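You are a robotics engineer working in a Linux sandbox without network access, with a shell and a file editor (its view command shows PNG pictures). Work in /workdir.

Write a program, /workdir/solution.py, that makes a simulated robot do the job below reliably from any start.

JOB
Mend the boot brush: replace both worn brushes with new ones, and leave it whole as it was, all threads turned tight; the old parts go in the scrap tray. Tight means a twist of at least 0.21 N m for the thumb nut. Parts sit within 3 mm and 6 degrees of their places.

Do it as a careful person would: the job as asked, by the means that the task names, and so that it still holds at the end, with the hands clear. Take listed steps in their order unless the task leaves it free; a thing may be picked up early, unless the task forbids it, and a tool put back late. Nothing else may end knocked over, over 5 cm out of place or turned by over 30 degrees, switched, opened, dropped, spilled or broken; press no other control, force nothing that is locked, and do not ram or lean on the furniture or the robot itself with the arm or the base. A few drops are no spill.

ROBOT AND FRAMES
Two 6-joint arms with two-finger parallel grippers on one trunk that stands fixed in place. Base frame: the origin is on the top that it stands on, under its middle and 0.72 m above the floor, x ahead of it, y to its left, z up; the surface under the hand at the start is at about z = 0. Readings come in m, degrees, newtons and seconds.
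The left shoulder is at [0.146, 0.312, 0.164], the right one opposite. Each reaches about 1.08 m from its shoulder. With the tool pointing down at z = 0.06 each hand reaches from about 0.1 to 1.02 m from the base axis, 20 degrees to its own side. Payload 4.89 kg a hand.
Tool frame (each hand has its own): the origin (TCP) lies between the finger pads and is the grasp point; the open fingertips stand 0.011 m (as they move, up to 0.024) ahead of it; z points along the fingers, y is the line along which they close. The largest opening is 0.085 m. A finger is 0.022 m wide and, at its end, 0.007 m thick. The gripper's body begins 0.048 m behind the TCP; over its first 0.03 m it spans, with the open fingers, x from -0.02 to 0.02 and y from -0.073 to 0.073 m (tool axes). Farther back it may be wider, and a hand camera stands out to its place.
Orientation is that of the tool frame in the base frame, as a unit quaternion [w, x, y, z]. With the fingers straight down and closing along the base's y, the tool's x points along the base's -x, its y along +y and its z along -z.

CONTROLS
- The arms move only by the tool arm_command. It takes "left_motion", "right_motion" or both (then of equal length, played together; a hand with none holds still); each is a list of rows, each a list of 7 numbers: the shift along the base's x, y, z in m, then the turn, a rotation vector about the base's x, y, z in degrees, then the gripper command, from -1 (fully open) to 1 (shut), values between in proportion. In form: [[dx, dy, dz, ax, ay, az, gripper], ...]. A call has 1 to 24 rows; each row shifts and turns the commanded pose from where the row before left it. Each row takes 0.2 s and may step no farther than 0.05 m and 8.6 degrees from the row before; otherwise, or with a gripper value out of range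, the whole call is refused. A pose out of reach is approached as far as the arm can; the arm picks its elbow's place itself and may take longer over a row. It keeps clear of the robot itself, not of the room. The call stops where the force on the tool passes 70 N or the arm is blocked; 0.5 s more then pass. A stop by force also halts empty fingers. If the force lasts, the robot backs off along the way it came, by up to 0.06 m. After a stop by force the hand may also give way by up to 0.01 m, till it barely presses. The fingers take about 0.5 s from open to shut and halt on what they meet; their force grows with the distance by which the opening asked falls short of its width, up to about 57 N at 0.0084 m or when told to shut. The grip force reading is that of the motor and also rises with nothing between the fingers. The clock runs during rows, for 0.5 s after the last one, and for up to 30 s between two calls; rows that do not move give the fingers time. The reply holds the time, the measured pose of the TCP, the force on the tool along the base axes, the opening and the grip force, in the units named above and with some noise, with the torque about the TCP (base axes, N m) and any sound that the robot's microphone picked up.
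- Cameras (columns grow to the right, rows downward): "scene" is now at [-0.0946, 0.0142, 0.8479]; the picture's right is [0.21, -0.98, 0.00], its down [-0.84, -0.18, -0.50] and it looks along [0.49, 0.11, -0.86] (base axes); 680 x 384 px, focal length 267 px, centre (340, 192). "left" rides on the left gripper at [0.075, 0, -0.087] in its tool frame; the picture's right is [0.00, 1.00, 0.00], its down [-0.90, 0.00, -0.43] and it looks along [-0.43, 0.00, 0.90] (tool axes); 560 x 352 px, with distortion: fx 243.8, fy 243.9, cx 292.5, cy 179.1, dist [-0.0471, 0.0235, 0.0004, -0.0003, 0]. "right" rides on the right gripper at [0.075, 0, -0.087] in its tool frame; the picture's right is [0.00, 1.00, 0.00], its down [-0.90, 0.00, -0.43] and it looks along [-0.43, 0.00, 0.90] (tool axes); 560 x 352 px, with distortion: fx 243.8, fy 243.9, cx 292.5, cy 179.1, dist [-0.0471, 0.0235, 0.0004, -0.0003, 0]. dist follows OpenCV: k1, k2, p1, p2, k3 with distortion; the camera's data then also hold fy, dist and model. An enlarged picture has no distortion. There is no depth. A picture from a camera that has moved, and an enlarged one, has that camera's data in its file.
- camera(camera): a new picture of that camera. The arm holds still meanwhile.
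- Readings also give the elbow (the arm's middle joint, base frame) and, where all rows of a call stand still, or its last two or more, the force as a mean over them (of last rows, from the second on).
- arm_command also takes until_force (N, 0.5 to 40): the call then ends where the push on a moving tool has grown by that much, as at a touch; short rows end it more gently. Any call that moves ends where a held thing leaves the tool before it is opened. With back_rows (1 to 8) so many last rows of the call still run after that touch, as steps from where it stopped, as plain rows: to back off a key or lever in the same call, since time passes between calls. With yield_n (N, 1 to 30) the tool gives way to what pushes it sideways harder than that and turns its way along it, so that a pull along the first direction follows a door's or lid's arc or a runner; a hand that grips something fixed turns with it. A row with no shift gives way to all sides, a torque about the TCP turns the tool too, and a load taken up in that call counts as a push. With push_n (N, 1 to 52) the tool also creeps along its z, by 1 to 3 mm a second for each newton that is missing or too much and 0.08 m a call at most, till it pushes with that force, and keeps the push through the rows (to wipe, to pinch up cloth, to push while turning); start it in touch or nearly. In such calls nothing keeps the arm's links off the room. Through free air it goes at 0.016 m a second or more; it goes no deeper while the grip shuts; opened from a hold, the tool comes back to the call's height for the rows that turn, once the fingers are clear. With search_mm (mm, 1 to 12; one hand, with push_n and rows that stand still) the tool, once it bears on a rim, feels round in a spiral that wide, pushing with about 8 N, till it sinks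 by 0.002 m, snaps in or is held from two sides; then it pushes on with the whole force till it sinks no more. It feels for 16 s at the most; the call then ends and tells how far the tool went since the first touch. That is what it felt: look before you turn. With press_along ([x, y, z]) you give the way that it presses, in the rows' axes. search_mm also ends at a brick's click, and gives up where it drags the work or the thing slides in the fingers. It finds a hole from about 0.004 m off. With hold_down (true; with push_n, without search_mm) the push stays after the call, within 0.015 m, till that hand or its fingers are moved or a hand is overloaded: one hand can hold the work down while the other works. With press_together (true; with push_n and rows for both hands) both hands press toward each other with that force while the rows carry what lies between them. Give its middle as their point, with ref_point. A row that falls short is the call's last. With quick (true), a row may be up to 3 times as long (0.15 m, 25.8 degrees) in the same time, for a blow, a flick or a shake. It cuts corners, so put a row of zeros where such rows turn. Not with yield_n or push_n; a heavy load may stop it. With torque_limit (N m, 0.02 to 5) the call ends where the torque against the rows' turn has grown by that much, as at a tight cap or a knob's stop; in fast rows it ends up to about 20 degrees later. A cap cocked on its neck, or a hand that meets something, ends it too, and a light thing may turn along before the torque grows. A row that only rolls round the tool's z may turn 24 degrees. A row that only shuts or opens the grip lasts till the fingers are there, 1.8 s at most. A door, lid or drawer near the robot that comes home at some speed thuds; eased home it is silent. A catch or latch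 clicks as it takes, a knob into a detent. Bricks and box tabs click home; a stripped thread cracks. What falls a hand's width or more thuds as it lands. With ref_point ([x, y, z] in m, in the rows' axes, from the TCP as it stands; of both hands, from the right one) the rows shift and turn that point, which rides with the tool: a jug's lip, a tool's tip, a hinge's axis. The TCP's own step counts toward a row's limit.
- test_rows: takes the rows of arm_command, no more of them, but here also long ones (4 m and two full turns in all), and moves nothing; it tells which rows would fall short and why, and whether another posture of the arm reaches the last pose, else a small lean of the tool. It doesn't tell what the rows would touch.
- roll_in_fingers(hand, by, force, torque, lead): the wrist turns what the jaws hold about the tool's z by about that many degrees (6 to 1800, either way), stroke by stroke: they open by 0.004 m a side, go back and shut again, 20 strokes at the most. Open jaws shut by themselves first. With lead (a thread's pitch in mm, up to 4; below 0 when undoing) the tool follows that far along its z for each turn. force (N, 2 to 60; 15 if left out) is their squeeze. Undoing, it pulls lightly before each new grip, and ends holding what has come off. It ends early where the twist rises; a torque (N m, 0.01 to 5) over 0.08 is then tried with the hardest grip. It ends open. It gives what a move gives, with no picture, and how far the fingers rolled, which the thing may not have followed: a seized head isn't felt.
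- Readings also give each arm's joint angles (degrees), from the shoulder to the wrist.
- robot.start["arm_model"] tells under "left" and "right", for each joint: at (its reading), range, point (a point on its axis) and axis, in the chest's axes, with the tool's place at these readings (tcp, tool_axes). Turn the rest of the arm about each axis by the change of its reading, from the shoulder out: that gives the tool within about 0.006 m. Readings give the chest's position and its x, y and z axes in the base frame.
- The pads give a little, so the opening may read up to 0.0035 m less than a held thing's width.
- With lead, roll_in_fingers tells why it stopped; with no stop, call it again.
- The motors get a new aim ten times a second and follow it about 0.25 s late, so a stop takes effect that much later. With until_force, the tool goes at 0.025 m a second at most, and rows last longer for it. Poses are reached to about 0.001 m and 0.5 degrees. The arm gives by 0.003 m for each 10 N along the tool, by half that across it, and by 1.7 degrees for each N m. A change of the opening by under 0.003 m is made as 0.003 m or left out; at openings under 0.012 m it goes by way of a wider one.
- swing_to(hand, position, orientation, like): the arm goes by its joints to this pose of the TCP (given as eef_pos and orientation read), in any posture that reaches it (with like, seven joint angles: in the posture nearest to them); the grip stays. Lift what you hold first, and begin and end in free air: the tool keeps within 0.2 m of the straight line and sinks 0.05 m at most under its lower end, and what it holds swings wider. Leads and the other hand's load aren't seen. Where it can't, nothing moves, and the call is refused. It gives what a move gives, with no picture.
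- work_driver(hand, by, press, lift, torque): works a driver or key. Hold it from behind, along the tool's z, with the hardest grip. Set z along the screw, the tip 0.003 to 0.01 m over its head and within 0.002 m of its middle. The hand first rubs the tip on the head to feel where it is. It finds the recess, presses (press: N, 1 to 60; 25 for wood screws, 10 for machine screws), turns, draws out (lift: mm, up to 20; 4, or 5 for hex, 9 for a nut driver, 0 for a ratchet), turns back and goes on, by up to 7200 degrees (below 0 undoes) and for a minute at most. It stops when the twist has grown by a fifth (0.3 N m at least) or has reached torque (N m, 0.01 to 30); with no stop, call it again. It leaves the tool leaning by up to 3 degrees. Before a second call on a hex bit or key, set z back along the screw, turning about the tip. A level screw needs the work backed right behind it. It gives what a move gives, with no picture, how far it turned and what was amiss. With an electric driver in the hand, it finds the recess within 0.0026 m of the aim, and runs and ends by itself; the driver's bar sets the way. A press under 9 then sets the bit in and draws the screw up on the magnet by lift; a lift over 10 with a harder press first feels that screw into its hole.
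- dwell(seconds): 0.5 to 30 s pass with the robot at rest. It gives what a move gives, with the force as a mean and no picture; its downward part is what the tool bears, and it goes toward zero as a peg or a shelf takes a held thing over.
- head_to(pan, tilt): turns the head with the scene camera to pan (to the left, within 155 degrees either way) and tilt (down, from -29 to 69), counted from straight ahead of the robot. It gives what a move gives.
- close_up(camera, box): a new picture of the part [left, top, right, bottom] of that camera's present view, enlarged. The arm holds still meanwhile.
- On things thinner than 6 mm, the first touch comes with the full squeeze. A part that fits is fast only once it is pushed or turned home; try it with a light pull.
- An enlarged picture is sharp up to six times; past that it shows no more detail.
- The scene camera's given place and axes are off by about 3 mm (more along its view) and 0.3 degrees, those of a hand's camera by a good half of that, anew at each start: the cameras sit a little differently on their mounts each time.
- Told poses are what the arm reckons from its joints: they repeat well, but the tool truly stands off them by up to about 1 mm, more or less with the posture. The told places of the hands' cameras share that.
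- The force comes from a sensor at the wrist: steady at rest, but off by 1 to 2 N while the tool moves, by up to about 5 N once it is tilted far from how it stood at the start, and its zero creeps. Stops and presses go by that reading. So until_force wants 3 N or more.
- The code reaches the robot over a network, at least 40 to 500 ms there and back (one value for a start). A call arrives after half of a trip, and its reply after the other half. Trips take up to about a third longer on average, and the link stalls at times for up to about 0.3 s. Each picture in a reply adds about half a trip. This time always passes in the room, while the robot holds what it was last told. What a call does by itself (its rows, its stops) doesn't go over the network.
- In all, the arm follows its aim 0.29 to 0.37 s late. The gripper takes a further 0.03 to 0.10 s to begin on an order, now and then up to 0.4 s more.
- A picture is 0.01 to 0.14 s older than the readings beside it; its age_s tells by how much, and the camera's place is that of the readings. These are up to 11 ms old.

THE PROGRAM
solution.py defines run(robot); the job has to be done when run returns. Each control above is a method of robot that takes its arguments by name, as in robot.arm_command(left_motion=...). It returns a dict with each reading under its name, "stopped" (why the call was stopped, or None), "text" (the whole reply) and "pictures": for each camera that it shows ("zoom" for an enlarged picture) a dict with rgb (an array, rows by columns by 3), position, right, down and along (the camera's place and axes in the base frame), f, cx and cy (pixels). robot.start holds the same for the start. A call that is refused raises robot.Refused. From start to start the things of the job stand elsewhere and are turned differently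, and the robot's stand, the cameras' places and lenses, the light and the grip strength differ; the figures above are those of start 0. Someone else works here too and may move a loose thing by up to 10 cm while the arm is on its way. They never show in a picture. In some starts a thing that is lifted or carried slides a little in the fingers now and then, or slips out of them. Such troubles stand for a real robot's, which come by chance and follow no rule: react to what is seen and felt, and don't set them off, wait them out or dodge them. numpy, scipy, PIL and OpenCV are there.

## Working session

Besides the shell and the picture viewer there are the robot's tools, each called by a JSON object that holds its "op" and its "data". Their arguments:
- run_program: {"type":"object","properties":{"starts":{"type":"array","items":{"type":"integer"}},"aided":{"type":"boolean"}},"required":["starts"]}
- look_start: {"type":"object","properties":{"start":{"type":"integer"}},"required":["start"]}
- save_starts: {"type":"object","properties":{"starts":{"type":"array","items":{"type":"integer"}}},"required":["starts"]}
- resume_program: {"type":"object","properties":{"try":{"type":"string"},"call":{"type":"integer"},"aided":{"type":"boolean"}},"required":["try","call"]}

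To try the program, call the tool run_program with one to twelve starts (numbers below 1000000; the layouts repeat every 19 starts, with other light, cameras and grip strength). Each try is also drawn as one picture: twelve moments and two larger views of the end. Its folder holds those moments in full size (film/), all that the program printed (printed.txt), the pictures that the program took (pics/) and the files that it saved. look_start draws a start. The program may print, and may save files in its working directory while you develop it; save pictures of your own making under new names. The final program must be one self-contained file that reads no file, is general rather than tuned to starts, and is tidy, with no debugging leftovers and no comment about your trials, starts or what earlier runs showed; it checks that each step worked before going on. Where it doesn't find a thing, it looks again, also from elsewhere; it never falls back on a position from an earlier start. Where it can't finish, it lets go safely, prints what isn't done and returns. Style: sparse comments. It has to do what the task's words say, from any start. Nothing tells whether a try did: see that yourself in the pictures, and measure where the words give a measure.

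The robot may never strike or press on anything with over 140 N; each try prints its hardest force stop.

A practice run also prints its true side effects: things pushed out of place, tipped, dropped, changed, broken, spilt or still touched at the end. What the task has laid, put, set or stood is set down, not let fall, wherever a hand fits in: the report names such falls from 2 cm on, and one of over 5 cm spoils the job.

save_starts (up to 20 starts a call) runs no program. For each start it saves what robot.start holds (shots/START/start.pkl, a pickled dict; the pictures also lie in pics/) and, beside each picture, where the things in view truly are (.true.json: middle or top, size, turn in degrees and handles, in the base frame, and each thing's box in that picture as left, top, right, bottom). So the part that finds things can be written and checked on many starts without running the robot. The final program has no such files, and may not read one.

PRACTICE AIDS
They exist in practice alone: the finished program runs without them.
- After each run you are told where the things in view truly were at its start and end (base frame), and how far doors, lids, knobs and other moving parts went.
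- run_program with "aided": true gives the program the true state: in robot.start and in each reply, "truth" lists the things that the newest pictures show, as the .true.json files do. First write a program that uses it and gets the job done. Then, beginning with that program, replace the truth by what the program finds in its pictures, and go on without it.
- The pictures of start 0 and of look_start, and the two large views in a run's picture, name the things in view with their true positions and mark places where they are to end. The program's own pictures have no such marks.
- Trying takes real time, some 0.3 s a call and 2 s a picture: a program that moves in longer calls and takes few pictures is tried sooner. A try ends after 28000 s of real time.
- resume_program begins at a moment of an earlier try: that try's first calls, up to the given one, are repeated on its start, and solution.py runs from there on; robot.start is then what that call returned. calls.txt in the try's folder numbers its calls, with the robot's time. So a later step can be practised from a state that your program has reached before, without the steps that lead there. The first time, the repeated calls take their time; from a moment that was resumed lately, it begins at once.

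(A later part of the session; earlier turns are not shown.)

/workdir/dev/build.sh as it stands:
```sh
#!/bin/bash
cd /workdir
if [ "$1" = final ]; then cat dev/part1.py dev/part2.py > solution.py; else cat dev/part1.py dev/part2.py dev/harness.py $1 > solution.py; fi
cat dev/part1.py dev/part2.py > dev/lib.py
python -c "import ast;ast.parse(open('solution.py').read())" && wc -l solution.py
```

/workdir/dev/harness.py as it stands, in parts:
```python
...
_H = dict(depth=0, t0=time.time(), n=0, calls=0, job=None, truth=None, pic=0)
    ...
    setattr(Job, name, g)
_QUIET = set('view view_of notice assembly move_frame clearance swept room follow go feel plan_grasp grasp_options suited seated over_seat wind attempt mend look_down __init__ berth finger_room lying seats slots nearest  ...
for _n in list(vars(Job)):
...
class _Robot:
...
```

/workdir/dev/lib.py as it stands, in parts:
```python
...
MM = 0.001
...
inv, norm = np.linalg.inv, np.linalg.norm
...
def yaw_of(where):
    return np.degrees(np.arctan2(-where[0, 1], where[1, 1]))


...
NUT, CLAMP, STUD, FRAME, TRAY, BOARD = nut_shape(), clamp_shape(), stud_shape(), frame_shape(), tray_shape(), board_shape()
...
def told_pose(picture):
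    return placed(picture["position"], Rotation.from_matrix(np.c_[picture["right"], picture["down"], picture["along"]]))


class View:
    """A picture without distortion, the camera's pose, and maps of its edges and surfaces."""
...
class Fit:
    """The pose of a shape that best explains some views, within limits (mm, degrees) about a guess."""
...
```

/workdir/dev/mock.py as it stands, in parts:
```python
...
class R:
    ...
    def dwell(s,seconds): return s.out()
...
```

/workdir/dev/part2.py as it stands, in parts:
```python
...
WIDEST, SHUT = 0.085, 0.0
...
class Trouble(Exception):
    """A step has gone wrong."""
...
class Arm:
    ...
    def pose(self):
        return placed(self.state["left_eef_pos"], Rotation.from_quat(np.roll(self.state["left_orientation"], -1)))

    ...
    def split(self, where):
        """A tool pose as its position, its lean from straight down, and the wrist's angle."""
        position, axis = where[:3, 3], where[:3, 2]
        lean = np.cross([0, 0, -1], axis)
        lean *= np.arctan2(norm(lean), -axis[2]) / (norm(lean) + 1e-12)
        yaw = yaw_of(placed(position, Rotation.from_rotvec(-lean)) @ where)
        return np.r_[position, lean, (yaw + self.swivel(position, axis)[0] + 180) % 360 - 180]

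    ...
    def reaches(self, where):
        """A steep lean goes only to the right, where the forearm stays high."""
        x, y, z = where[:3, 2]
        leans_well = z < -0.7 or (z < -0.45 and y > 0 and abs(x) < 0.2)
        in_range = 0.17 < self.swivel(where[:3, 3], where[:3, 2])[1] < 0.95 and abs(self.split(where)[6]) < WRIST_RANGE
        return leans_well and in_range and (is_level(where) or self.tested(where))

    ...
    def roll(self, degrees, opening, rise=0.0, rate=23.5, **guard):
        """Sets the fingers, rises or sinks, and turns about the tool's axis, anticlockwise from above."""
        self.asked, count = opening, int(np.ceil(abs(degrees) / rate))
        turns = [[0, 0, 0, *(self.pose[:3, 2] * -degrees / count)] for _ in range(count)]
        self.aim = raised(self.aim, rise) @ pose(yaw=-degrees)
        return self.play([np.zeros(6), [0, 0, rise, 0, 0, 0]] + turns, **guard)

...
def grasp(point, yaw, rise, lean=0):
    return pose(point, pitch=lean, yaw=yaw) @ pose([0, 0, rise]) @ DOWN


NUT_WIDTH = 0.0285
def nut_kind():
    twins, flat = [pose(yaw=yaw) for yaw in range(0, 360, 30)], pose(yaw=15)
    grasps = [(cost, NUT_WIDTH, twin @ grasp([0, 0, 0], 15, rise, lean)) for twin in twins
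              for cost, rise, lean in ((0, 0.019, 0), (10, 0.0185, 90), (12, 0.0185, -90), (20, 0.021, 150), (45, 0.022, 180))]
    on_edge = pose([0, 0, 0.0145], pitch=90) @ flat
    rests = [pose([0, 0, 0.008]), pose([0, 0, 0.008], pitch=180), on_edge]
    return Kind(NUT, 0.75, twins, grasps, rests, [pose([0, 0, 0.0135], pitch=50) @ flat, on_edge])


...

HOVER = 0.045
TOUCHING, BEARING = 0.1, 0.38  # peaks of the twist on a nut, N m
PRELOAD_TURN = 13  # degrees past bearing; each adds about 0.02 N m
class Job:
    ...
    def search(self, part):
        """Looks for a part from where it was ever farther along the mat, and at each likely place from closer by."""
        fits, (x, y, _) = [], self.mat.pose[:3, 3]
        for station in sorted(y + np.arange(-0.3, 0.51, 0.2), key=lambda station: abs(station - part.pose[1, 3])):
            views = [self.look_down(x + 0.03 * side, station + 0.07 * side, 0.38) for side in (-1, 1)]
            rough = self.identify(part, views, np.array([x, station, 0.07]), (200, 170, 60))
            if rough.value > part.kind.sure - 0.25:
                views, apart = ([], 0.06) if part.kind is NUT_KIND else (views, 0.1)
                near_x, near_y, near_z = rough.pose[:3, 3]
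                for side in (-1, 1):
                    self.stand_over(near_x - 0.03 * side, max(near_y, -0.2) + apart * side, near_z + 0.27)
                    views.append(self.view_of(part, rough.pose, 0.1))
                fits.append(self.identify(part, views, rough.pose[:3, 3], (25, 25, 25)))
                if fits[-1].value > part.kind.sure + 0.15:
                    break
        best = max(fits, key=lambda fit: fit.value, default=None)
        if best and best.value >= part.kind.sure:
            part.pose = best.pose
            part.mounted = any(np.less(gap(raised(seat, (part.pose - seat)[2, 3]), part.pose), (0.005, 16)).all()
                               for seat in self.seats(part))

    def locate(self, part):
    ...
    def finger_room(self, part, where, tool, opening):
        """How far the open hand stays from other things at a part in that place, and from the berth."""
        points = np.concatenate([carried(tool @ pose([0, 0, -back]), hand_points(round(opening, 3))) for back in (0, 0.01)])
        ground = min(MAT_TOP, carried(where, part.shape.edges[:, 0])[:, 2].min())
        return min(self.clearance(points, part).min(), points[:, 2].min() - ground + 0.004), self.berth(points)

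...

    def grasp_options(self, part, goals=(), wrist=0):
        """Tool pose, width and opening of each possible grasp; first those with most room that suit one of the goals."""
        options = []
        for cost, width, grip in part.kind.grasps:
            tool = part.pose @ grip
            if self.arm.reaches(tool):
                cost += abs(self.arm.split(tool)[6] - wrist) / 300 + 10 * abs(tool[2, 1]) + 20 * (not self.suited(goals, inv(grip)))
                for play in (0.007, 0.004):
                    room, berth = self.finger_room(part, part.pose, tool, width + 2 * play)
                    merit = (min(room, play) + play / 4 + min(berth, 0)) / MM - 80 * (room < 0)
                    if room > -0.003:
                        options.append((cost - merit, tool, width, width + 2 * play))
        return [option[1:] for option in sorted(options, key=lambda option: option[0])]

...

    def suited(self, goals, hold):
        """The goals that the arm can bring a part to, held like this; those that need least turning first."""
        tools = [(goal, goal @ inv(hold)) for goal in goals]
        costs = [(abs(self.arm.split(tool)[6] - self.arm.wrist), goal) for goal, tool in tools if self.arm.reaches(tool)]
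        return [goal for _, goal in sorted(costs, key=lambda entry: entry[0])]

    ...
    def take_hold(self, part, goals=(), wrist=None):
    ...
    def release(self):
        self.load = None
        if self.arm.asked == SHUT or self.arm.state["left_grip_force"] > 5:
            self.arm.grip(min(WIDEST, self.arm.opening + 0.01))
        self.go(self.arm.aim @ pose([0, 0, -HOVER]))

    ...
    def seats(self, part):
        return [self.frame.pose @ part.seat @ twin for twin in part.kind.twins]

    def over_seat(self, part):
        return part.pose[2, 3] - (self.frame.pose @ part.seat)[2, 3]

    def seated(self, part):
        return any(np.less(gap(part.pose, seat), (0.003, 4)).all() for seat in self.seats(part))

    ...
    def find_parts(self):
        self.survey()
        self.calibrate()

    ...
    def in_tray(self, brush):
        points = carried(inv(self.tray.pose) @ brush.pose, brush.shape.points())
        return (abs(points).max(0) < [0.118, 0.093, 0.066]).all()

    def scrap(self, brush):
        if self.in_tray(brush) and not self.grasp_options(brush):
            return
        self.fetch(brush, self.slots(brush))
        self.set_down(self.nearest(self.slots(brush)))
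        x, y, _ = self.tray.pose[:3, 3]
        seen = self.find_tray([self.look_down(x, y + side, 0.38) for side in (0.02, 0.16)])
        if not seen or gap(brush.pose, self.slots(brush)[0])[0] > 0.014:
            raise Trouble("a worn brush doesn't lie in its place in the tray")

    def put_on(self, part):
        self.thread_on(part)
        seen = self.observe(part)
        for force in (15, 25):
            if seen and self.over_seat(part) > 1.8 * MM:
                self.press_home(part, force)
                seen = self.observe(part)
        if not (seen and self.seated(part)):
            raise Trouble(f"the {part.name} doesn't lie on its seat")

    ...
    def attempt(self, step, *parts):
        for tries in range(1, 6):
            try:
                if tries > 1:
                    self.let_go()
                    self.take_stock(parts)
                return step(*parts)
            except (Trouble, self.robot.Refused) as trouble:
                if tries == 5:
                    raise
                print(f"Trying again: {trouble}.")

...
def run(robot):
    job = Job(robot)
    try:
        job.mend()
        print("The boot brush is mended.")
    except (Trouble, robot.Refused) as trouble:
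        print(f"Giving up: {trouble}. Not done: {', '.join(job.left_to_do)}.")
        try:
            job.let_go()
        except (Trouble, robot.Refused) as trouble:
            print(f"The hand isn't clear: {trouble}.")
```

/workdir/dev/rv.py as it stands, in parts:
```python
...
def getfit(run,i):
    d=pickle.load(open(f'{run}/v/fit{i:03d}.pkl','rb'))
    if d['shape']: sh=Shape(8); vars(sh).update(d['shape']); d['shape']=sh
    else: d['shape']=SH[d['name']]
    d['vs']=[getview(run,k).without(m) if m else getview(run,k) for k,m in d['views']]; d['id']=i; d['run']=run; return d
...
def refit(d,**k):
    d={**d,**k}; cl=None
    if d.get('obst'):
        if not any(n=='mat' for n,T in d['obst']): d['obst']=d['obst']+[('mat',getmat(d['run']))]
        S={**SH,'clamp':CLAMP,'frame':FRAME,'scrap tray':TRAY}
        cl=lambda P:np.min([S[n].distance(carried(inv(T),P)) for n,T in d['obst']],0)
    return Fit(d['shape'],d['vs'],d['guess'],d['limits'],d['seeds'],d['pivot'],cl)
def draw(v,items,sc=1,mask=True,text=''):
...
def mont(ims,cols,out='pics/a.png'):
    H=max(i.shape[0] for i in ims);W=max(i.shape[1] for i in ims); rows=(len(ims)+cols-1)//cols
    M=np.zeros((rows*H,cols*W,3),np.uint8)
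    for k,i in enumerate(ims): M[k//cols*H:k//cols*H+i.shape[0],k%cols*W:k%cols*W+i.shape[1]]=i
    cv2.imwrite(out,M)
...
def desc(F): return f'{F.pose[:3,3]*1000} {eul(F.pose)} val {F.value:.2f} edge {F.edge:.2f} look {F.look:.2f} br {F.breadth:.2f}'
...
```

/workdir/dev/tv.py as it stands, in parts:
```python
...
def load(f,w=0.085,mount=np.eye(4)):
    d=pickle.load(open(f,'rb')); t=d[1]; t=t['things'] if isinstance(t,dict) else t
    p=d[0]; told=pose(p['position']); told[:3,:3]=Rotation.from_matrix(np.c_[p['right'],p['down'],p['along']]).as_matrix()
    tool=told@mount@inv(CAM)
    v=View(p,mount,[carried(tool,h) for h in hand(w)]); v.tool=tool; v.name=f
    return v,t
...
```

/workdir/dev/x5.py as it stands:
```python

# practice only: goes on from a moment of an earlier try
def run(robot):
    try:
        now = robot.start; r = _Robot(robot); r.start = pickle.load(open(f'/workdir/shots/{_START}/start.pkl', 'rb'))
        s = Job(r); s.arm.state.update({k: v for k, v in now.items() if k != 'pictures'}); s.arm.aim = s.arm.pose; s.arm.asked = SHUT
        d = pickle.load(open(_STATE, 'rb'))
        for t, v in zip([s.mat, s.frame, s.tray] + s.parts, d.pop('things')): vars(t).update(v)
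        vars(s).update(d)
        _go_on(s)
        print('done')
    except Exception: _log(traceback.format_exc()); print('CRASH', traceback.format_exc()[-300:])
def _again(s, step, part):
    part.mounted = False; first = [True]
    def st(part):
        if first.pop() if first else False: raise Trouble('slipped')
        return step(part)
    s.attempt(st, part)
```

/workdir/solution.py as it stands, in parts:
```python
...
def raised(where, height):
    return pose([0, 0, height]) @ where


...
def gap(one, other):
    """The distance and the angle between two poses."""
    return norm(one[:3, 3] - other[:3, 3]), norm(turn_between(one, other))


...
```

```bash
cd /workdir && python - <<'P'
p=open('dev/part2.py').read()
def rep(a,b):
    global p
    assert p.count(a)==1,a
    p=p.replace(a,b)
rep('''    grasps = [(cost, NUT_WIDTH, twin @ grasp([0, 0, 0], 15, rise, lean)) for twin in twins
              for cost, rise, lean in ((0, 0.019, 0), (10, 0.0185, 90), (12, 0.0185, -90), (20, 0.021, 150), (45, 0.022, 180))]
''','''    ways = ((0, 0.019, 0), (10, 0.0185, 90), (12, 0.0185, -90), (20, 0.021, 150),
            (30, 0.0185, 45), (30, 0.0185, -45), (45, 0.022, 180), (50, 0.0185, 125), (50, 0.0185, -125))
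    grasps = [(cost, NUT_WIDTH, twin @ grasp([0, 0, 0], 15, rise, lean)) for cost, rise, lean in ways for twin in twins]
''')
a=p.index("    def grasp_options(self"); b=p.index("    def suited(self")
p=p[:a]+'''    def best_grasp(self, part, goals=(), wrist=0):
        """Tool pose, width and opening of the grasp that has most room and suits one of the goals, if any."""
        least, best = np.inf, None
        for cost, width, grip in sorted(part.kind.grasps, key=lambda entry: entry[0]):
            tool = part.pose @ grip
            if cost < least and self.arm.reaches(tool):
                cost += abs(self.arm.split(tool)[6] - wrist) / 300 + 10 * abs(tool[2, 1]) + 20 * (not self.suited(goals, inv(grip)))
                for play in (0.007, 0.004):
                    room, berth = self.finger_room(part, part.pose, tool, width + 2 * play)
                    total = cost + 9 - (min(room, play) + play / 4 + min(berth, 0)) / MM + 80 * (room < 0)
                    if room > -0.003 and total < least:
                        least, best = total, (tool, width, width + 2 * play)
        return best

    def plan_grasp(self, part, goals, wrist):
        best = self.best_grasp(part, goals, wrist)
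        if best is None:
            raise Trouble(f"there is no room to take the {part.name}")
        return best

'''+p[b:]
rep("if self.in_tray(brush) and not self.grasp_options(brush):","if self.in_tray(brush) and self.best_grasp(brush) is None:")
open('dev/part2.py','w').write(p)
P
sed -i 's/grasp_options/best_grasp/' dev/harness.py; ls runs/026_start41/v/state*; sed -n 303,306p runs/026_start41/calls.txt; python dev/rv.py runs/026_start41 131 v67
```

```text
runs/026_start41/v/state0000.pkl
runs/026_start41/v/state0003.pkl
runs/026_start41/v/state0032.pkl
runs/026_start41/v/state0143.pkl
runs/026_start41/v/state0231.pkl
runs/026_start41/v/state0272.pkl
303 805.9 s arm_command
304 807.7 s arm_command
305 812.2 s arm_command
306 813.8 s arm_command
```

View /workdir/pics/a.png

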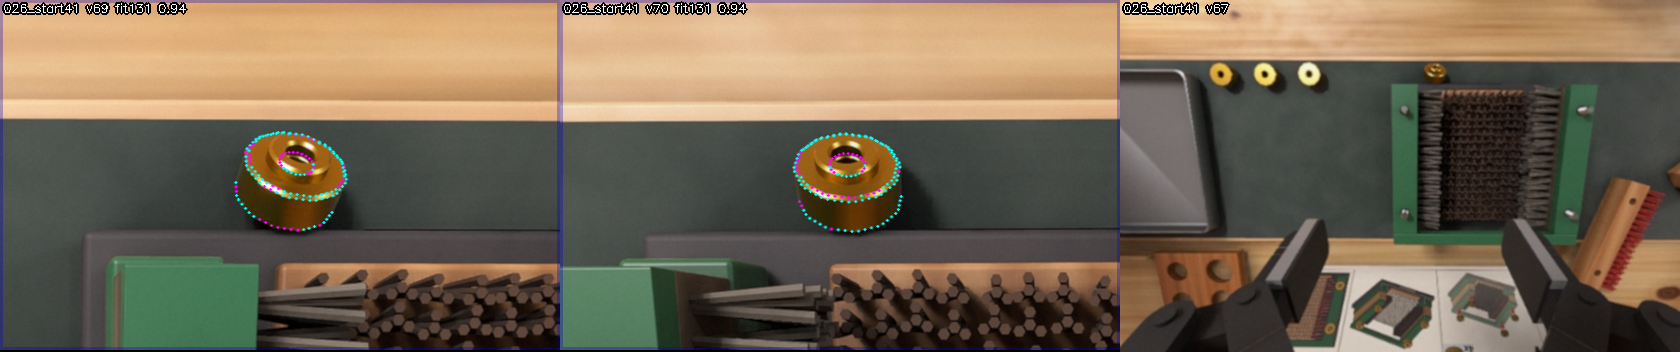

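{"op": "save_starts", "data": {"starts": [41]}}

```text
shots/41: start.pkl, pics/000_scene.true.json, pics/000_right.true.json, pics/000_left.true.json
```

```bash
cd /workdir && cat dev/part1.py dev/part2.py > dev/lib.py && cd dev && cat > t16.py <<'P'
import os; os.chdir('/workdir')
from rv import *
for k in range(128,134):
    d=getfit('runs/026_start41',k); print(k,d['limits'],desc(refit(d)))
d=getfit('runs/026_start41',132)
for cl in (d['obst'],None):
    f=refit(d,guess=pose([.255,.152,.024],pitch=-44)@pose(pitch=180),limits=[3,3,3,10,10,10],obst=cl); print(desc(f))
for lim in (45,50):
    for _ in range(3): print(lim,desc(refit(d,limits=[25,25,25,lim,lim,180])))
P
python t16.py
cd /workdir; cat > /tmp/r41.py <<'P'
_START, _STATE = 41, '/workdir/runs/026_start41/v/state0272.pkl'
def _go_on(s):
    _again(s, s.take_off, s.nuts[3]); s.attempt(s.screw_on, s.nuts[3])
P
dev/build.sh "dev/x5.py /tmp/r41.py"
```

```text
128 [25, 25, 7, 3, 3, 180] [254.65 151.82  21.15] [  -0.42    0.09 -100.7 ] val 0.60 edge 0.27 look 0.67 br 0.41
129 [25, 25, 7, 3, 3, 180] [253.54 152.87  22.74] [177.9   -2.37  11.04] val 0.56 edge 0.22 look 0.67 br 0.46
130 [25, 25, 7, 3, 3, 180] [250.22 152.19  15.47] [93.71 74.82 87.49] val 0.70 edge 0.30 look 0.80 br 0.11
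131 [25, 25, 25, 35, 35, 180] [257.1  151.65  21.51] [-31.98  30.6  120.1 ] val 0.93 edge 0.58 look 0.71 br 0.37
132 [25, 25, 25, 35, 35, 180] [254.36 152.07  24.49] [168.61  42.15 154.2 ] val 0.93 edge 0.58 look 0.71 br 0.36
133 [25, 25, 25, 35, 35, 180] [257.1  151.65  21.52] [  16.34   40.5  -164.82] val 0.94 edge 0.58 look 0.71 br 0.37
[254.36 152.07  24.49] [-165.06   41.21 -166.88] val 0.93 edge 0.58 look 0.70 br 0.35
[254.36 152.07  24.48] [-165.09   41.21 -166.9 ] val 0.93 edge 0.58 look 0.70 br 0.35
45 [254.37 152.07  24.5 ] [-147.53  -30.52  -60.5 ] val 0.94 edge 0.58 look 0.71 br 0.35
45 [254.36 152.07  24.48] [-137.3     8.42 -108.11] val 0.94 edge 0.58 look 0.71 br 0.35
45 [254.37 152.07  24.5 ] [147.56  30.55 119.61] val 0.93 edge 0.58 look 0.71 br 0.36
50 [254.37 152.07  24.52] [-138.    -12.01  -86.05] val 0.93 edge 0.58 look 0.71 br 0.35
50 [254.37 152.07  24.53] [-164.02   40.9  -165.45] val 0.93 edge 0.58 look 0.71 br 0.35
50 [254.37 152.07  24.52] [-137.28    8.48 -108.12] val 0.93 edge 0.58 look 0.71 br 0.35
1438 solution.py
```

{"op": "resume_program", "data": {"try": "026_start41", "call": 305, "aided": true}}

```text
start 41: the program ran to its end; ended at 1609 s after 489 calls; force stops 0; side effects: none; picture: runs/028_start41/film.png
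truly, at the start (base frame, m): boot brush frame middle [0.37, 0.21, 0.063], turned -90.0 degrees; new brush middle [0.364, 0.591, 0.024], turned 36.0 degrees; new brush middle [0.49, 0.431, 0.026], turned 73.0 degrees; clamp frame middle [0.377, 0.21, 0.097], turned -90.0 degrees; thumb nut middle [0.312, 0.306, 0.111], turned -90.0 degrees; thumb nut middle [0.428, 0.306, 0.111], turned -90.0 degrees; thumb nut middle [0.312, 0.114, 0.111], turned -90.0 degrees; thumb nut middle [0.428, 0.114, 0.111], turned -90.0 degrees; worn brush middle [0.37, 0.292, 0.074], turned -90.0 degrees; worn brush middle [0.37, 0.128, 0.074], turned 90.0 degrees; scrub scrap top [0.37, -0.27, 0.013], turned -90.0 degrees; boot brush leaflet middle [0.65, 0.095, 0.133], turned -90.0 degrees; entrance door lever middle [0.767, -0.241, 0.36], turned to -0.0 degrees (shut 0.0, open 35.0); repair work board middle [0.37, 0.095, 0.005], turned -90.0 degrees; scrap tray middle [0.37, -0.27, 0.022], turned -90.0 degrees; welcome tray middle [0.64, -0.335, 0.014], turned 0.0 degrees
truly, at the end (base frame, m): boot brush frame middle [0.37, 0.209, 0.063], turned -90.0 degrees; new brush middle [0.365, 0.591, 0.024], turned 36.0 degrees; new brush middle [0.49, 0.431, 0.026], turned 73.0 degrees; clamp frame middle [0.377, 0.209, 0.097], turned -90.0 degrees; thumb nut middle [0.312, 0.305, 0.111], turned -31.0 degrees; thumb nut middle [0.258, -0.019, 0.017], turned 142.0 degrees; thumb nut middle [0.259, -0.139, 0.017], turned 0.0 degrees; thumb nut middle [0.259, -0.079, 0.017], turned -30.0 degrees; worn brush middle [0.37, 0.291, 0.074], turned -90.0 degrees; worn brush middle [0.37, 0.127, 0.074], turned 90.0 degrees; scrub scrap top [0.37, -0.27, 0.013], turned -90.0 degrees; repair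 work board middle [0.37, 0.095, 0.005], turned -90.0 degrees; boot brush leaflet middle [0.65, 0.095, 0.133], turned -90.0 degrees
truly, parts that move: entrance door lever turns from 0 (shut) to 35 (open) degrees: -0 at the start, -0 to -0 on the way, -0 at the end; folding table key drawer slides from 0 (shut) to 456 (open) mm: 0 at the start, 0 to 0 on the way, 0 at the end
Trying again: slipped.
Trying again: the fingers missed the thumb nut.
done
```

```bash
cd /workdir && grep -v ' test ' runs/028_start41/log.txt | grep 'set_down\|!!\|lift \|FIT.* v\[[0-9]*\] thumb\| search' | awk '/nut#8|set_down|!!/{print; next} /FIT/{l=$0; print l}' | sed "s/, /,/g; s/  */ /g; s/|[ 0-9]*|/|/; s/\[ /[/g; s/ \]/]/g; s/thumb //" | grep -v 'nut \[25[0-9.]* -' | cut -c1-135 | head -40; grep -v ' test ' runs/028_start41/log.txt | grep -B4 'fingers missed' | sed "s/ F \[/ F[/; s/, /,/g; s/  */ /g; s/|[ 0-9]*|/|/; s/\[ /[/g; s/ \]/]/g; s/'until_force': /uf/" | cut -c1-170
```

```text
[859.5|c23] search nut#8
[979.0|c71] FIT50 v[22] nut [255.2 151.9 24.9][43.1 -12.7 -85.9]v val 0.83 e 0.59 l 0.48 b 0.36 err [0.2 -0.1 0.9] yaw 15.0 tilt 136
[988.7|c79] lift nut#8
[997.0|c83] set_down [368.4 -29.3 23.5][90. 15. 180.]
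[1004.0|c86] FIT51 v[23] nut [368.3 -30. 71.9][89.9 -15. 0.1]v val 0.84 e 0.59 l 0.49 b 0.22 err [0.3 0. -0.1] yaw 179.0 tilt 90
[1006.5|c88] FIT52 v[24] nut [368.2 -29.2 53.7][89.9 14.9 180.] val 0.81 e 0.57 l 0.48 b 0.22 err [0.2 -0.2 -0.3] yaw 180.0 tilt 90
[1014.3|c91] search nut#8
[1192.9|c238] FIT101 v[41] nut [367.7 -29. 23.][89.1 78.2 179.3] val 0.89 e 0.71 l 0.36 b 0.31 err [0.7 -0. 0.] yaw -180.0 tilt 90
[1248.5|c336] lift nut#8
[1250.4|c342] set_down [368.4 -29.3 22.5][17.1 47.7 112.6]
[1258.3|c346] FIT102 v[42] nut [367.7 -29.6 71.7][17.2 47.6 112.8] val 1.13 e 0.77 l 0.73 b 0.30 err [-0.3 -0.6 -0.3] yaw -113.0 tilt 5
[1260.8|c348] FIT103 v[43] nut [368. -29.5 52.6][16.8 47.6 112.6] val 1.13 e 0.77 l 0.72 b 0.30 err [0. -0.5 -0.4] yaw -113.0 tilt 50
[1268.6|c351] search nut#8
[1338.8|c380] FIT128 v[52] nut [368. -39.2 17.1][-0.1 -0.1 164.] val 1.02 e 0.72 l 0.60 b 0.45 err [0. -0.2 0.1] yaw -106.0 tilt 0
[1346.3|c383] !! Trouble('the fingers missed the nut')
[1393.0|c406] search nut#8
[1457.9|c434] FIT160 v[68] nut [405.9 -76.5 17.3][-0.1 -0.2 127.] val 0.98 e 0.70 l 0.56 b 0.45 err [-0.1 -0.5 0.3] yaw -113.0 tilt 0
[1464.8|c437] lift nut#8
[1466.8|c438] set_down [258.5 35.8 17.][0. 0. 120.]
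[1470.9|c441] FIT161 v[69] nut [258.6 35.1 66.1][0.3 -0.1 119.6] val 1.13 e 0.75 l 0.78 b 0.31 err [0.6 0.1 0.1] yaw -121.0 tilt 0
[1473.3|c443] FIT162 v[70] nut [258.4 36. 47.1][0.4 -0.4 119.3] val 1.16 e 0.79 l 0.74 b 0.32 err [0.4 -0. 0.1] yaw -121.0 tilt 0
[1480.9|c447] FIT163 v[71] nut [258.2 35.8 17.3][0.1 -0.4 119.1] val 1.06 e 0.72 l 0.67 b 0.44 err [0.2 -0.2 0.3] yaw -121.0 tilt 0
[1485.9|c450] FIT164 v[72] nut [258.2 36. 17.2][0. -0.3 119.1] val 1.05 e 0.75 l 0.60 b 0.45 err [0.2 0. 0.2] yaw -121.0 tilt 0
[1493.4|c453] lift nut#8
[1504.3|c460] FIT166 v[74] nut [312.8 305.5 151.8][-0.6 0. -179.] val 1.13 e 0.70 l 0.87 b 0.35 err [-0.2 -0.5 0.8] yaw -57.0 tilt 0
[1506.6|c462] FIT167 v[75] nut [312.4 305.3 130.1][0.1 0.1 180.] val 1.13 e 0.72 l 0.81 b 0.35 err [0.4 -0.7 0.1] yaw -59.0 tilt 1
[1522.6|c469] FIT168 v[76] nut [312.1 305.3 118.6][-0. -0. -179.1] val 0.99 e 0.72 l 0.54 b 0.44 err [0.1 0.3 0.6] yaw -59.0 tilt 0
[1607.8|c489] FIT169 v[77] nut [311.9 305.3 111.6][0.1 -0. -0.9] val 0.96 e 0.66 l 0.59 b 0.43 err [-0.1 0.3 0.6] yaw -31.0 tilt 0
[1338.8|c380] FIT128 v[52] thumb nut [368. -39.2 17.1][-0.1 -0.1 164.] val 1.02 e 0.72 l 0.60 b 0.45 err [0. -0.2 0.1] yaw -106.0 tilt 0
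[1338.8|c381] > 1 [368.6 -39.4 70.9][0.3 0.1 -0.9]v j 41.2 F[0.5,0.1,0.5] M [0.02,0.09,0.01] w 0.0422 0.1 
[1341.3|c382] > 9 {uf8} [368.7 -39.8 35.8][0.3 0.1 -1.]v j 41.3 F[0.5,-0.1,0.6] M [0.05,0.08,0.01] w 0.0422 0.0 
[1344.2|c383] > 1 [368.7 -39.8 35.8][0.3 0.1 -1.]v j 41.3 F[0.2,0.2,0.6] M [0.02,0.04,0.02] w 0.0 41.1 
[1346.3|c383] !! Trouble('the fingers missed the thumb nut')
```

```bash
cd /workdir && python - <<'P'
p=open('dev/part2.py').read()
def rep(a,b):
    global p
    assert p.count(a)==1,a
    p=p.replace(a,b)
rep('''            part.mounted = any(np.less(gap(raised(seat, (part.pose - seat)[2, 3]), part.pose), (0.005, 16)).all()
                               for seat in self.seats(part))
''','''            part.mounted = self.on_studs(part)
''')
rep('''    def seated(self, part):''','''    def on_studs(self, part):
        level_with_it = [raised(seat, self.over_seat(part)) for seat in self.seats(part)]
        return any(np.less(gap(part.pose, seat), (0.005, 16)).all() for seat in level_with_it)

    def seated(self, part):''')
rep("if seen and self.over_seat(part) > 1.8 * MM:","if seen and self.on_studs(part) and self.over_seat(part) > 1.8 * MM:")
rep('''        for tries in range(1, 6):''','''        for tries in range(1, TRIES + 1):''')
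rep("if tries == 5:","if tries == TRIES:")
rep("HOVER = 0.045\n","HOVER, TRIES = 0.045, 6\n")
rep('''    except (Trouble, robot.Refused) as trouble:
        print(f"Giving up''','''    except Exception as trouble:
        print(f"Giving up''')
open('dev/part2.py','w').write(p)
P
sed -i 's/ seated over_seat/ seated on_studs over_seat/' dev/harness.py
dev/build.sh && timeout 500 python dev/mock.py 3 | tail -3; dev/build.sh final; python - <<'P'
import ast,re,collections
s=open('/workdir/solution.py').read(); t=ast.parse(s)
names=collections.Counter(re.findall(r'[A-Za-z_]\w*',s))
defs=[n.name for n in ast.walk(t) if isinstance(n,(ast.FunctionDef,ast.ClassDef))]+[n.id for n in ast.walk(t) if isinstance(n,ast.Name) and isinstance(n.ctx,ast.Store)]+[n.attr for n in ast.walk(t) if isinstance(n,ast.Attribute) and isinstance(n.ctx,ast.Store)]
print('used once:',sorted({d for d in defs if names[d]<2}))
print('longest line',max(map(len,s.split('\n'))),'over 130:',sum(len(l)>130 for l in s.split('\n')))
print(re.findall(r'open\(|pickle|import os|start \d|truth',s))
P
```

```text
1420 solution.py
The boot brush is mended.
3 sim 1290.6000000000834 cpu 9.793936967849731 calls 566
1337 solution.py
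used once: []
longest line 138 over 130: 3
[]
```

```bash
cd /workdir && cp solution.py dev/final_029.py
```

```text
(no output)
```

{"op": "run_program", "data": {"starts": [44,45,46,47,48,49]}}

```text
start 44: the program ran to its end; ended at 1675 s after 725 calls; force stops 0; side effects: none; picture: runs/029_start44/film.png
truly, at the start (base frame, m): boot brush frame middle [0.37, 0.21, 0.063], turned -90.0 degrees; new brush middle [0.393, 0.584, 0.024], turned 131.0 degrees; new brush middle [0.459, 0.423, 0.026], turned 101.0 degrees; clamp frame middle [0.377, 0.21, 0.097], turned -90.0 degrees; thumb nut middle [0.312, 0.306, 0.111], turned -90.0 degrees; thumb nut middle [0.428, 0.306, 0.111], turned -90.0 degrees; thumb nut middle [0.312, 0.114, 0.111], turned -90.0 degrees; thumb nut middle [0.428, 0.114, 0.111], turned -90.0 degrees; worn brush middle [0.37, 0.292, 0.074], turned -90.0 degrees; worn brush middle [0.37, 0.128, 0.074], turned 90.0 degrees; scrub scrap top [0.37, -0.27, 0.013], turned -90.0 degrees; repair work board middle [0.37, 0.095, 0.005], turned -90.0 degrees; boot brush leaflet middle [0.65, 0.095, 0.133], turned -90.0 degrees
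truly, at the end (base frame, m): boot brush frame middle [0.369, 0.211, 0.063], turned -90.0 degrees; new brush middle [0.369, 0.13, 0.074], turned 90.0 degrees; new brush middle [0.369, 0.293, 0.074], turned -90.0 degrees; clamp frame middle [0.376, 0.21, 0.097], turned -90.0 degrees; thumb nut middle [0.311, 0.307, 0.111], turned -60.0 degrees; thumb nut middle [0.427, 0.307, 0.111], turned -56.0 degrees; thumb nut middle [0.311, 0.115, 0.111], turned 6.0 degrees; thumb nut middle [0.427, 0.115, 0.111], turned -29.0 degrees; worn brush middle [0.37, -0.235, 0.03], turned -90.0 degrees; worn brush middle [0.37, -0.315, 0.03], turned 91.0 degrees; scrub scrap top [0.37, -0.272, 0.013], turned -90.0 degrees; guest towel middle [0.518, 0.99, 0.143], its own corners [[0.304, 1.148, 0.143], [0.301, 0.847, 0.143], [0.724, 0.839, 0.143], [0.727, 1.139, 0.143]], 100% lying open
truly, parts that move: folding table key drawer slides from 0 (shut) to 456 (open) mm: 0 at the start, 0 to 0 on the way, 0 at the end
The boot brush is mended.

start 45: the program ran to its end; ended at 1528 s after 729 calls; force stops 0; side effects: none; picture: runs/029_start45/film.png
truly, at the start (base frame, m): boot brush frame middle [0.37, 0.21, 0.063], turned -90.0 degrees; new brush middle [0.328, 0.584, 0.022], turned 107.0 degrees; new brush middle [0.484, 0.473, 0.026], turned 167.0 degrees; clamp frame middle [0.377, 0.21, 0.097], turned -90.0 degrees; thumb nut middle [0.312, 0.306, 0.111], turned -90.0 degrees; thumb nut middle [0.428, 0.306, 0.111], turned -90.0 degrees; thumb nut middle [0.312, 0.114, 0.111], turned -90.0 degrees; thumb nut middle [0.428, 0.114, 0.111], turned -90.0 degrees; worn brush middle [0.37, 0.292, 0.074], turned -90.0 degrees; worn brush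 middle [0.37, 0.128, 0.074], turned 90.0 degrees; scrub scrap top [0.37, -0.27, 0.013], turned -90.0 degrees; hall light switch middle [0.837, 0.73, 0.43], turned to 16.0 degrees (shut 0.0, open 16.0); repair work board middle [0.37, 0.095, 0.005], turned -90.0 degrees; boot brush leaflet middle [0.65, 0.095, 0.133], turned -90.0 degrees; scrap tray middle [0.37, -0.27, 0.022], turned -90.0 degrees
truly, at the end (base frame, m): boot brush frame middle [0.369, 0.209, 0.063], turned -90.0 degrees; new brush middle [0.369, 0.292, 0.074], turned -90.0 degrees; new brush middle [0.37, 0.127, 0.074], turned 90.0 degrees; clamp frame middle [0.377, 0.209, 0.097], turned -90.0 degrees; thumb nut middle [0.311, 0.305, 0.111], turned 153.0 degrees; thumb nut middle [0.427, 0.305, 0.111], turned -174.0 degrees; thumb nut middle [0.311, 0.113, 0.111], turned 6.0 degrees; thumb nut middle [0.427, 0.113, 0.111], turned -29.0 degrees; worn brush middle [0.372, -0.233, 0.03], turned -90.0 degrees; worn brush middle [0.372, -0.308, 0.03], turned 90.0 degrees; scrub scrap top [0.37, -0.271, 0.013], turned -90.0 degrees; guest towel middle [0.518, 0.99, 0.143], its own corners [[0.304, 1.148, 0.143], [0.301, 0.847, 0.143], [0.724, 0.839, 0.143], [0.727, 1.139, 0.143]], 100% lying open; hall light switch middle [0.837, 0.73, 0.43], turned to 16.0 degrees (shut 0.0, open 16.0)
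truly, parts that move: hall light switch turns from 0 (shut) to 16 (open) degrees: 16 at the start, 16 to 16 on the way, 16 at the end; folding table key drawer slides from 0 (shut) to 456 (open) mm: 0 at the start, 0 to 0 on the way, 0 at the end
The boot brush is mended.

start 46: the program ran to its end; ended at 1651 s after 736 calls; force stops 0; side effects: none; picture: runs/029_start46/film.png
truly, at the start (base frame, m): boot brush frame middle [0.37, 0.21, 0.063], turned -90.0 degrees; new brush middle [0.411, 0.581, 0.025], turned -45.0 degrees; new brush middle [0.37, 0.418, 0.026], turned -90.0 degrees; clamp frame middle [0.377, 0.21, 0.097], turned -90.0 degrees; thumb nut middle [0.312, 0.306, 0.111], turned -90.0 degrees; thumb nut middle [0.428, 0.306, 0.111], turned -90.0 degrees; thumb nut middle [0.312, 0.114, 0.111], turned -90.0 degrees; thumb nut middle [0.428, 0.114, 0.111], turned -90.0 degrees; worn brush middle [0.37, 0.292, 0.074], turned -90.0 degrees; worn brush middle [0.37, 0.128, 0.074], turned 90.0 degrees; scrub scrap top [0.37, -0.27, 0.013], turned -90.0 degrees; repair work board middle [0.37, 0.095, 0.005], turned -90.0 degrees; boot brush leaflet middle [0.655, 0.082, 0.133], turned -90.0 degrees
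truly, at the end (base frame, m): boot brush frame middle [0.371, 0.21, 0.063], turned -90.0 degrees; new brush middle [0.37, 0.128, 0.074], turned 90.0 degrees; new brush middle [0.372, 0.292, 0.074], turned -90.0 degrees; clamp frame middle [0.378, 0.209, 0.097], turned -90.0 degrees; thumb nut middle [0.313, 0.307, 0.111], turned 153.0 degrees; thumb nut middle [0.429, 0.306, 0.111], turned 5.0 degrees; thumb nut middle [0.312, 0.115, 0.111], turned -25.0 degrees; thumb nut middle [0.428, 0.114, 0.111], turned -28.0 degrees; worn brush middle [0.371, -0.234, 0.03], turned -90.0 degrees; worn brush middle [0.37, -0.31, 0.03], turned 90.0 degrees; scrub scrap top [0.371, -0.27, 0.013], turned -90.0 degrees; guest towel middle [0.518, 0.99, 0.143], its own corners [[0.304, 1.148, 0.143], [0.301, 0.847, 0.143], [0.724, 0.839, 0.143], [0.727, 1.139, 0.143]], 100% lying open; hall light switch middle [0.837, 0.73, 0.43], turned to 16.0 degrees (shut 0.0, open 16.0)
truly, parts that move: entrance door lever turns from 0 (shut) to 35 (open) degrees: -0 at the start, -0 to -0 on the way, -0 at the end; folding table key drawer slides from 0 (shut) to 456 (open) mm: 0 at the start, 0 to 0 on the way, 0 at the end; hall light switch turns from 0 (shut) to 16 (open) degrees: 16 at the start, 16 to 16 on the way, 16 at the end
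The boot brush is mended.

start 47: the program ran to its end; ended at 1744 s after 752 calls; force stops 0; side effects: none; picture: runs/029_start47/film.png
truly, at the start (base frame, m): boot brush frame middle [0.37, 0.21, 0.063], turned -90.0 degrees; new brush middle [0.413, 0.57, 0.026], turned 113.0 degrees; new brush middle [0.42, 0.398, 0.026], turned -73.0 degrees; clamp frame middle [0.377, 0.21, 0.097], turned -90.0 degrees; thumb nut middle [0.312, 0.306, 0.111], turned -90.0 degrees; thumb nut middle [0.428, 0.306, 0.111], turned -90.0 degrees; thumb nut middle [0.312, 0.114, 0.111], turned -90.0 degrees; thumb nut middle [0.428, 0.114, 0.111], turned -90.0 degrees; worn brush middle [0.37, 0.292, 0.074], turned -90.0 degrees; worn brush middle [0.37, 0.128, 0.074], turned 90.0 degrees; scrub scrap top [0.37, -0.27, 0.013], turned -90.0 degrees; boot brush leaflet middle [0.65, 0.095, 0.133], turned -90.0 degrees; repair work board middle [0.37, 0.095, 0.005], turned -90.0 degrees; scrap tray middle [0.37, -0.27, 0.022], turned -90.0 degrees; welcome tray middle [0.64, -0.335, 0.014], turned 0.0 degrees
truly, at the end (base frame, m): boot brush frame middle [0.369, 0.21, 0.063], turned -90.0 degrees; new brush middle [0.369, 0.129, 0.074], turned 90.0 degrees; new brush middle [0.369, 0.292, 0.074], turned -90.0 degrees; clamp frame middle [0.375, 0.211, 0.097], turned -90.0 degrees; thumb nut middle [0.311, 0.306, 0.111], turned 153.0 degrees; thumb nut middle [0.427, 0.306, 0.111], turned -175.0 degrees; thumb nut middle [0.311, 0.114, 0.111], turned 4.0 degrees; thumb nut middle [0.427, 0.114, 0.111], turned -27.0 degrees; worn brush middle [0.37, -0.233, 0.03], turned -90.0 degrees; worn brush middle [0.37, -0.308, 0.03], turned 90.0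 degrees; scrub scrap top [0.37, -0.27, 0.013], turned -90.0 degrees; hall light switch middle [0.837, 0.73, 0.43], turned to 16.0 degrees (shut 0.0, open 16.0)
truly, parts that move: hall light switch turns from 0 (shut) to 16 (open) degrees: 16 at the start, 16 to 16 on the way, 16 at the end
Trying again: the thumb nut isn't where it was.
The boot brush is mended.

start 48: the program ran to its end; ended at 1504 s after 766 calls; force stops 0; side effects: none; picture: runs/029_start48/film.png
truly, at the start (base frame, m): boot brush frame middle [0.37, 0.21, 0.063], turned -90.0 degrees; new brush middle [0.401, 0.505, 0.026], turned -96.0 degrees; new brush middle [0.37, 0.418, 0.026], turned -90.0 degrees; clamp frame middle [0.377, 0.21, 0.097], turned -90.0 degrees; thumb nut middle [0.312, 0.306, 0.111], turned -90.0 degrees; thumb nut middle [0.428, 0.306, 0.111], turned -90.0 degrees; thumb nut middle [0.312, 0.114, 0.111], turned -90.0 degrees; thumb nut middle [0.428, 0.114, 0.111], turned -90.0 degrees; worn brush middle [0.37, 0.292, 0.074], turned -90.0 degrees; worn brush middle [0.37, 0.128, 0.074], turned 90.0 degrees; scrub scrap top [0.37, -0.27, 0.013], turned -90.0 degrees; repair work board middle [0.37, 0.095, 0.005], turned -90.0 degrees; boot brush leaflet middle [0.65, 0.095, 0.133], turned -90.0 degrees; scrap tray middle [0.37, -0.27, 0.022], turned -90.0 degrees
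truly, at the end (base frame, m): boot brush frame middle [0.37, 0.209, 0.063], turned -90.0 degrees; new brush middle [0.371, 0.291, 0.074], turned -90.0 degrees; new brush middle [0.369, 0.126, 0.074], turned 90.0 degrees; clamp frame middle [0.377, 0.208, 0.097], turned -90.0 degrees; thumb nut middle [0.312, 0.305, 0.111], turned 137.0 degrees; thumb nut middle [0.428, 0.304, 0.111], turned -54.0 degrees; thumb nut middle [0.311, 0.113, 0.111], turned -25.0 degrees; thumb nut middle [0.427, 0.112, 0.111], turned -60.0 degrees; worn brush middle [0.369, -0.234, 0.03], turned -90.0 degrees; worn brush middle [0.372, -0.309, 0.03], turned 90.0 degrees; scrub scrap top [0.37, -0.271, 0.013], turned -90.0 degrees; guest towel middle [0.518, 0.99, 0.143], its own corners [[0.304, 1.148, 0.143], [0.301, 0.847, 0.143], [0.724, 0.839, 0.143], [0.727, 1.139, 0.143]], 100% lying open
Trying again: the worn brush slipped out of the fingers.
The boot brush is mended.

start 49: the program ran to its end; ended at 1536 s after 727 calls; force stops 0; side effects: none; picture: runs/029_start49/film.png
truly, at the start (base frame, m): boot brush frame middle [0.37, 0.21, 0.063], turned -90.0 degrees; new brush middle [0.299, 0.577, 0.025], turned 161.0 degrees; new brush middle [0.405, 0.413, 0.026], turned -73.0 degrees; clamp frame middle [0.377, 0.21, 0.097], turned -90.0 degrees; thumb nut middle [0.312, 0.306, 0.111], turned -90.0 degrees; thumb nut middle [0.428, 0.306, 0.111], turned -90.0 degrees; thumb nut middle [0.312, 0.114, 0.111], turned -90.0 degrees; thumb nut middle [0.428, 0.114, 0.111], turned -90.0 degrees; worn brush middle [0.37, 0.292, 0.074], turned -90.0 degrees; worn brush middle [0.37, 0.128, 0.074], turned 90.0 degrees; scrub scrap top [0.37,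 -0.27, 0.013], turned -90.0 degrees; boot brush leaflet middle [0.656, 0.11, 0.133], turned -90.0 degrees; entrance door lever middle [0.767, -0.241, 0.36], turned to -0.0 degrees (shut 0.0, open 35.0); repair work board middle [0.37, 0.095, 0.005], turned -90.0 degrees; scrap tray middle [0.37, -0.27, 0.022], turned -90.0 degrees; welcome tray middle [0.64, -0.335, 0.014], turned 0.0 degrees
truly, at the end (base frame, m): boot brush frame middle [0.37, 0.21, 0.063], turned -90.0 degrees; new brush middle [0.371, 0.128, 0.074], turned 90.0 degrees; new brush middle [0.37, 0.293, 0.074], turned -90.0 degrees; clamp frame middle [0.376, 0.211, 0.097], turned -90.0 degrees; thumb nut middle [0.311, 0.306, 0.111], turned 153.0 degrees; thumb nut middle [0.427, 0.306, 0.111], turned -175.0 degrees; thumb nut middle [0.312, 0.114, 0.111], turned -25.0 degrees; thumb nut middle [0.428, 0.114, 0.111], turned -27.0 degrees; worn brush middle [0.372, -0.233, 0.03], turned -90.0 degrees; worn brush middle [0.368, -0.308, 0.03], turned 90.0 degrees; scrub scrap top [0.371, -0.27, 0.013], turned -90.0 degrees
truly, parts that move: entrance door lever turns from 0 (shut) to 35 (open) degrees: -0 at the start, -0 to -0 on the way, -0 at the end; folding table key drawer slides from 0 (shut) to 456 (open) mm: 0 at the start, 0 to 0 on the way, 0 at the end
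The boot brush is mended.
```

```bash
cd /workdir && cat dev/part1.py dev/part2.py > dev/lib.py && cat > dev/t17.py <<'P'
import os; os.chdir('/workdir')
from rv import *
import json
run=sys.argv[1]; xy=np.array([float(sys.argv[2]),float(sys.argv[3])]); first=int(sys.argv[4]); ims=[]
for f in sorted(glob.glob(f'runs/{run}/pics/*_zoom.json')):
    n=int(f.split('/')[-1][:3]); j=json.load(open(f))
    if n<first or norm(np.array(j['position'][:2])-xy)>0.085: continue
    j['rgb']=cv2.imread(f[:-5]+'.png')[:,:,::-1]; v=View(j,told_pose(j)); v.name=str(n)
    F=Fit(NUT,[v],pose([*xy,.111]),[15,15,9,1,1,15])
    if F.value>.6: print(n,desc(F),'yaw%30',round(yaw_of(F.pose)%30,1)); ims.append(draw(v,[(NUT,F.pose)],.6))
mont(ims,5)
P
python dev/t17.py 029_start48 .312 .305 440; tail -130 runs/029_start48/calls.txt | awk '{printf "%s:%s%s ", $1,$2,substr($4,1,1)}' | head -c 1200
```

```text
620 [329.94 300.53 114.79] [-0.02 -0.    4.15] val 0.77 edge 0.31 look 0.93 br 0.40 yaw%30 4.1
622 [326.12 303.1  113.98] [-0.08  0.04 -1.1 ] val 0.82 edge 0.35 look 0.94 br 0.39 yaw%30 28.9
630 [312.68 304.89 120.72] [ 0.03  0.21 -0.09] val 1.07 edge 0.77 look 0.60 br 0.46 yaw%30 29.9
651 [309.77 307.1  113.16] [ 0.13  0.04 12.7 ] val 1.13 edge 0.78 look 0.72 br 0.45 yaw%30 12.7
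773 [308.89 306.36 113.32] [  0.11   0.11 -17.24] val 1.13 edge 0.82 look 0.63 br 0.47 yaw%30 12.8
783 [309.01 306.38 113.19] [ 0.11  0.   -1.07] val 1.12 edge 0.81 look 0.62 br 0.45 yaw%30 28.9
790 [309.11 306.21 113.52] [ 0.12  0.09 -5.62] val 1.14 edge 0.82 look 0.65 br 0.45 yaw%30 24.4
793 [308.78 305.96 113.17] [ 0.15  0.14 -5.51] val 1.12 edge 0.82 look 0.60 br 0.47 yaw%30 24.5
800 [308.98 306.54 113.33] [  0.11   0.04 -10.38] val 1.17 edge 0.80 look 0.73 br 0.46 yaw%30 19.6
803 [309.05 306.16 113.33] [  0.11   0.05 -10.26] val 1.15 edge 0.83 look 0.64 br 0.47 yaw%30 19.7
810 [309.15 306.43 113.28] [  0.18   0.03 -13.26] val 1.17 edge 0.78 look 0.77 br 0.45 yaw%30 16.7
637:1303.7a 638:1306.2a 639:1308.0a 640:1313.0a 641:1314.1a 642:1315.3a 643:1316.9a 644:1318.9a 645:1319.0c 646:1320.8a 647:1323.4a 648:1325.1a 649:1327.5a 650:1329.0a 651:1330.2a 652:1330.3c 653:1331.8a 654:1332.9a 655:1333.1c 656:1334.5a 657:1337.0a 658:1338.8a 659:1341.1a 660:1342.7a 661:1343.8a 662:1344.0c 663:1346.0a 664:1347.2a 665:1347.3c 666:1348.7a 667:1351.3a 668:1353.0a 669:1356.5a 670:1357.7a 671:1358.8a 672:1359.0c 673:1361.0a 674:1363.0a 675:1363.1c 676:1364.5a 677:1367.0a 678:1368.2a 679:1374.0a 680:1375.2a 681:1376.3a 682:1377.5a 683:1379.9a 684:1380.0c 685:1381.7a 686:1384.2a 687:1385.4a 688:1387.7a 689:1388.9a 690:1390.0a 691:1390.2c 692:1391.6a 693:1392.7a 694:1392.9c 695:1394.3a 696:1396.8a 697:1398.0a 698:1400.3a 699:1401.5a 700:1402.6a 701:1402.8c 702:1404.8a 703:1405.9a 704:1406.1c 705:1407.5a 706:1410.0a 707:1411.2a 708:1414.7a 709:1415.9a 710:1417.0a 711:1417.2c 712:1418.6a 713:1420.5a 714:1420.7c 715:1422.1a 716:1424.6a 717:1426.4a 718:1431.0a 719:1432.1a 720:1433.2a 721:1434.8a 722:1436.8a 723:1437.0c 724:1438.8a 725:1441.3a 726:1443.0a 727:1445.4a 728:1446.5a 729:1447.7a 730:1447.8c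 731:1449.4a 732:1450.6a 733:1450.8c 734:1452.2a 735:1454.7a 736:1455.8a 
```

```bash
cd /workdir && cat > /tmp/r48.py <<'P'
def run(robot):
    try:
        now = robot.start; r = _Robot(robot); r.start = pickle.load(open('/workdir/shots/48/start.pkl', 'rb'))
        s = Job(r); arm = s.arm; arm.state.update({k: v for k, v in now.items() if k != 'pictures'}); arm.aim = arm.pose
        for b, y in zip(s.worn, (-.234, -.309)): b.mounted = False; b.pose = pose([.37, y, .03])
        for b in s.new: b.mounted = True; b.pose = pose([.37, .21, .009]) @ b.seat
        s.find_parts()
        def Y(nut): return min((x for x in _H['truth'] if x['name'] == 'thumb nut'), key=lambda x: norm(nut.pose[:3, 3] - x['centre']))['yaw']
        for nut in s.nuts:
            s.take_hold(nut, wrist=0); final = Y(nut)
            arm.roll(50, SHUT); s.release()
            s.take_hold(nut, wrist=60); out = []; m0 = None
            for k in range(22):
                arm.roll(-3, SHUT, rate=3); arm.state.update(r.dwell(seconds=0.8)); m = arm.state['left_moment'][2]
                r.close_up(camera='left', box=[250, 150, 350, 212])
                out.append(f'{(Y(nut) - final + 180) % 360 - 180:.0f}:{m:.2f}')
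                if abs(m) > 0.5: break
            s.release(); print(np.round(nut.pose[:2, 3], 3).tolist(), 'ended at', final, '|', *out)
    except Exception: print('CRASH', traceback.format_exc()[-400:])
P
dev/build.sh /tmp/r48.py; wc -l < runs/029_start48/calls.txt
```

```text
1439 solution.py
766
```

{"op": "save_starts", "data": {"starts": [48]}}

```text
shots/48: start.pkl, pics/000_scene.true.json, pics/000_right.true.json, pics/000_left.true.json
```

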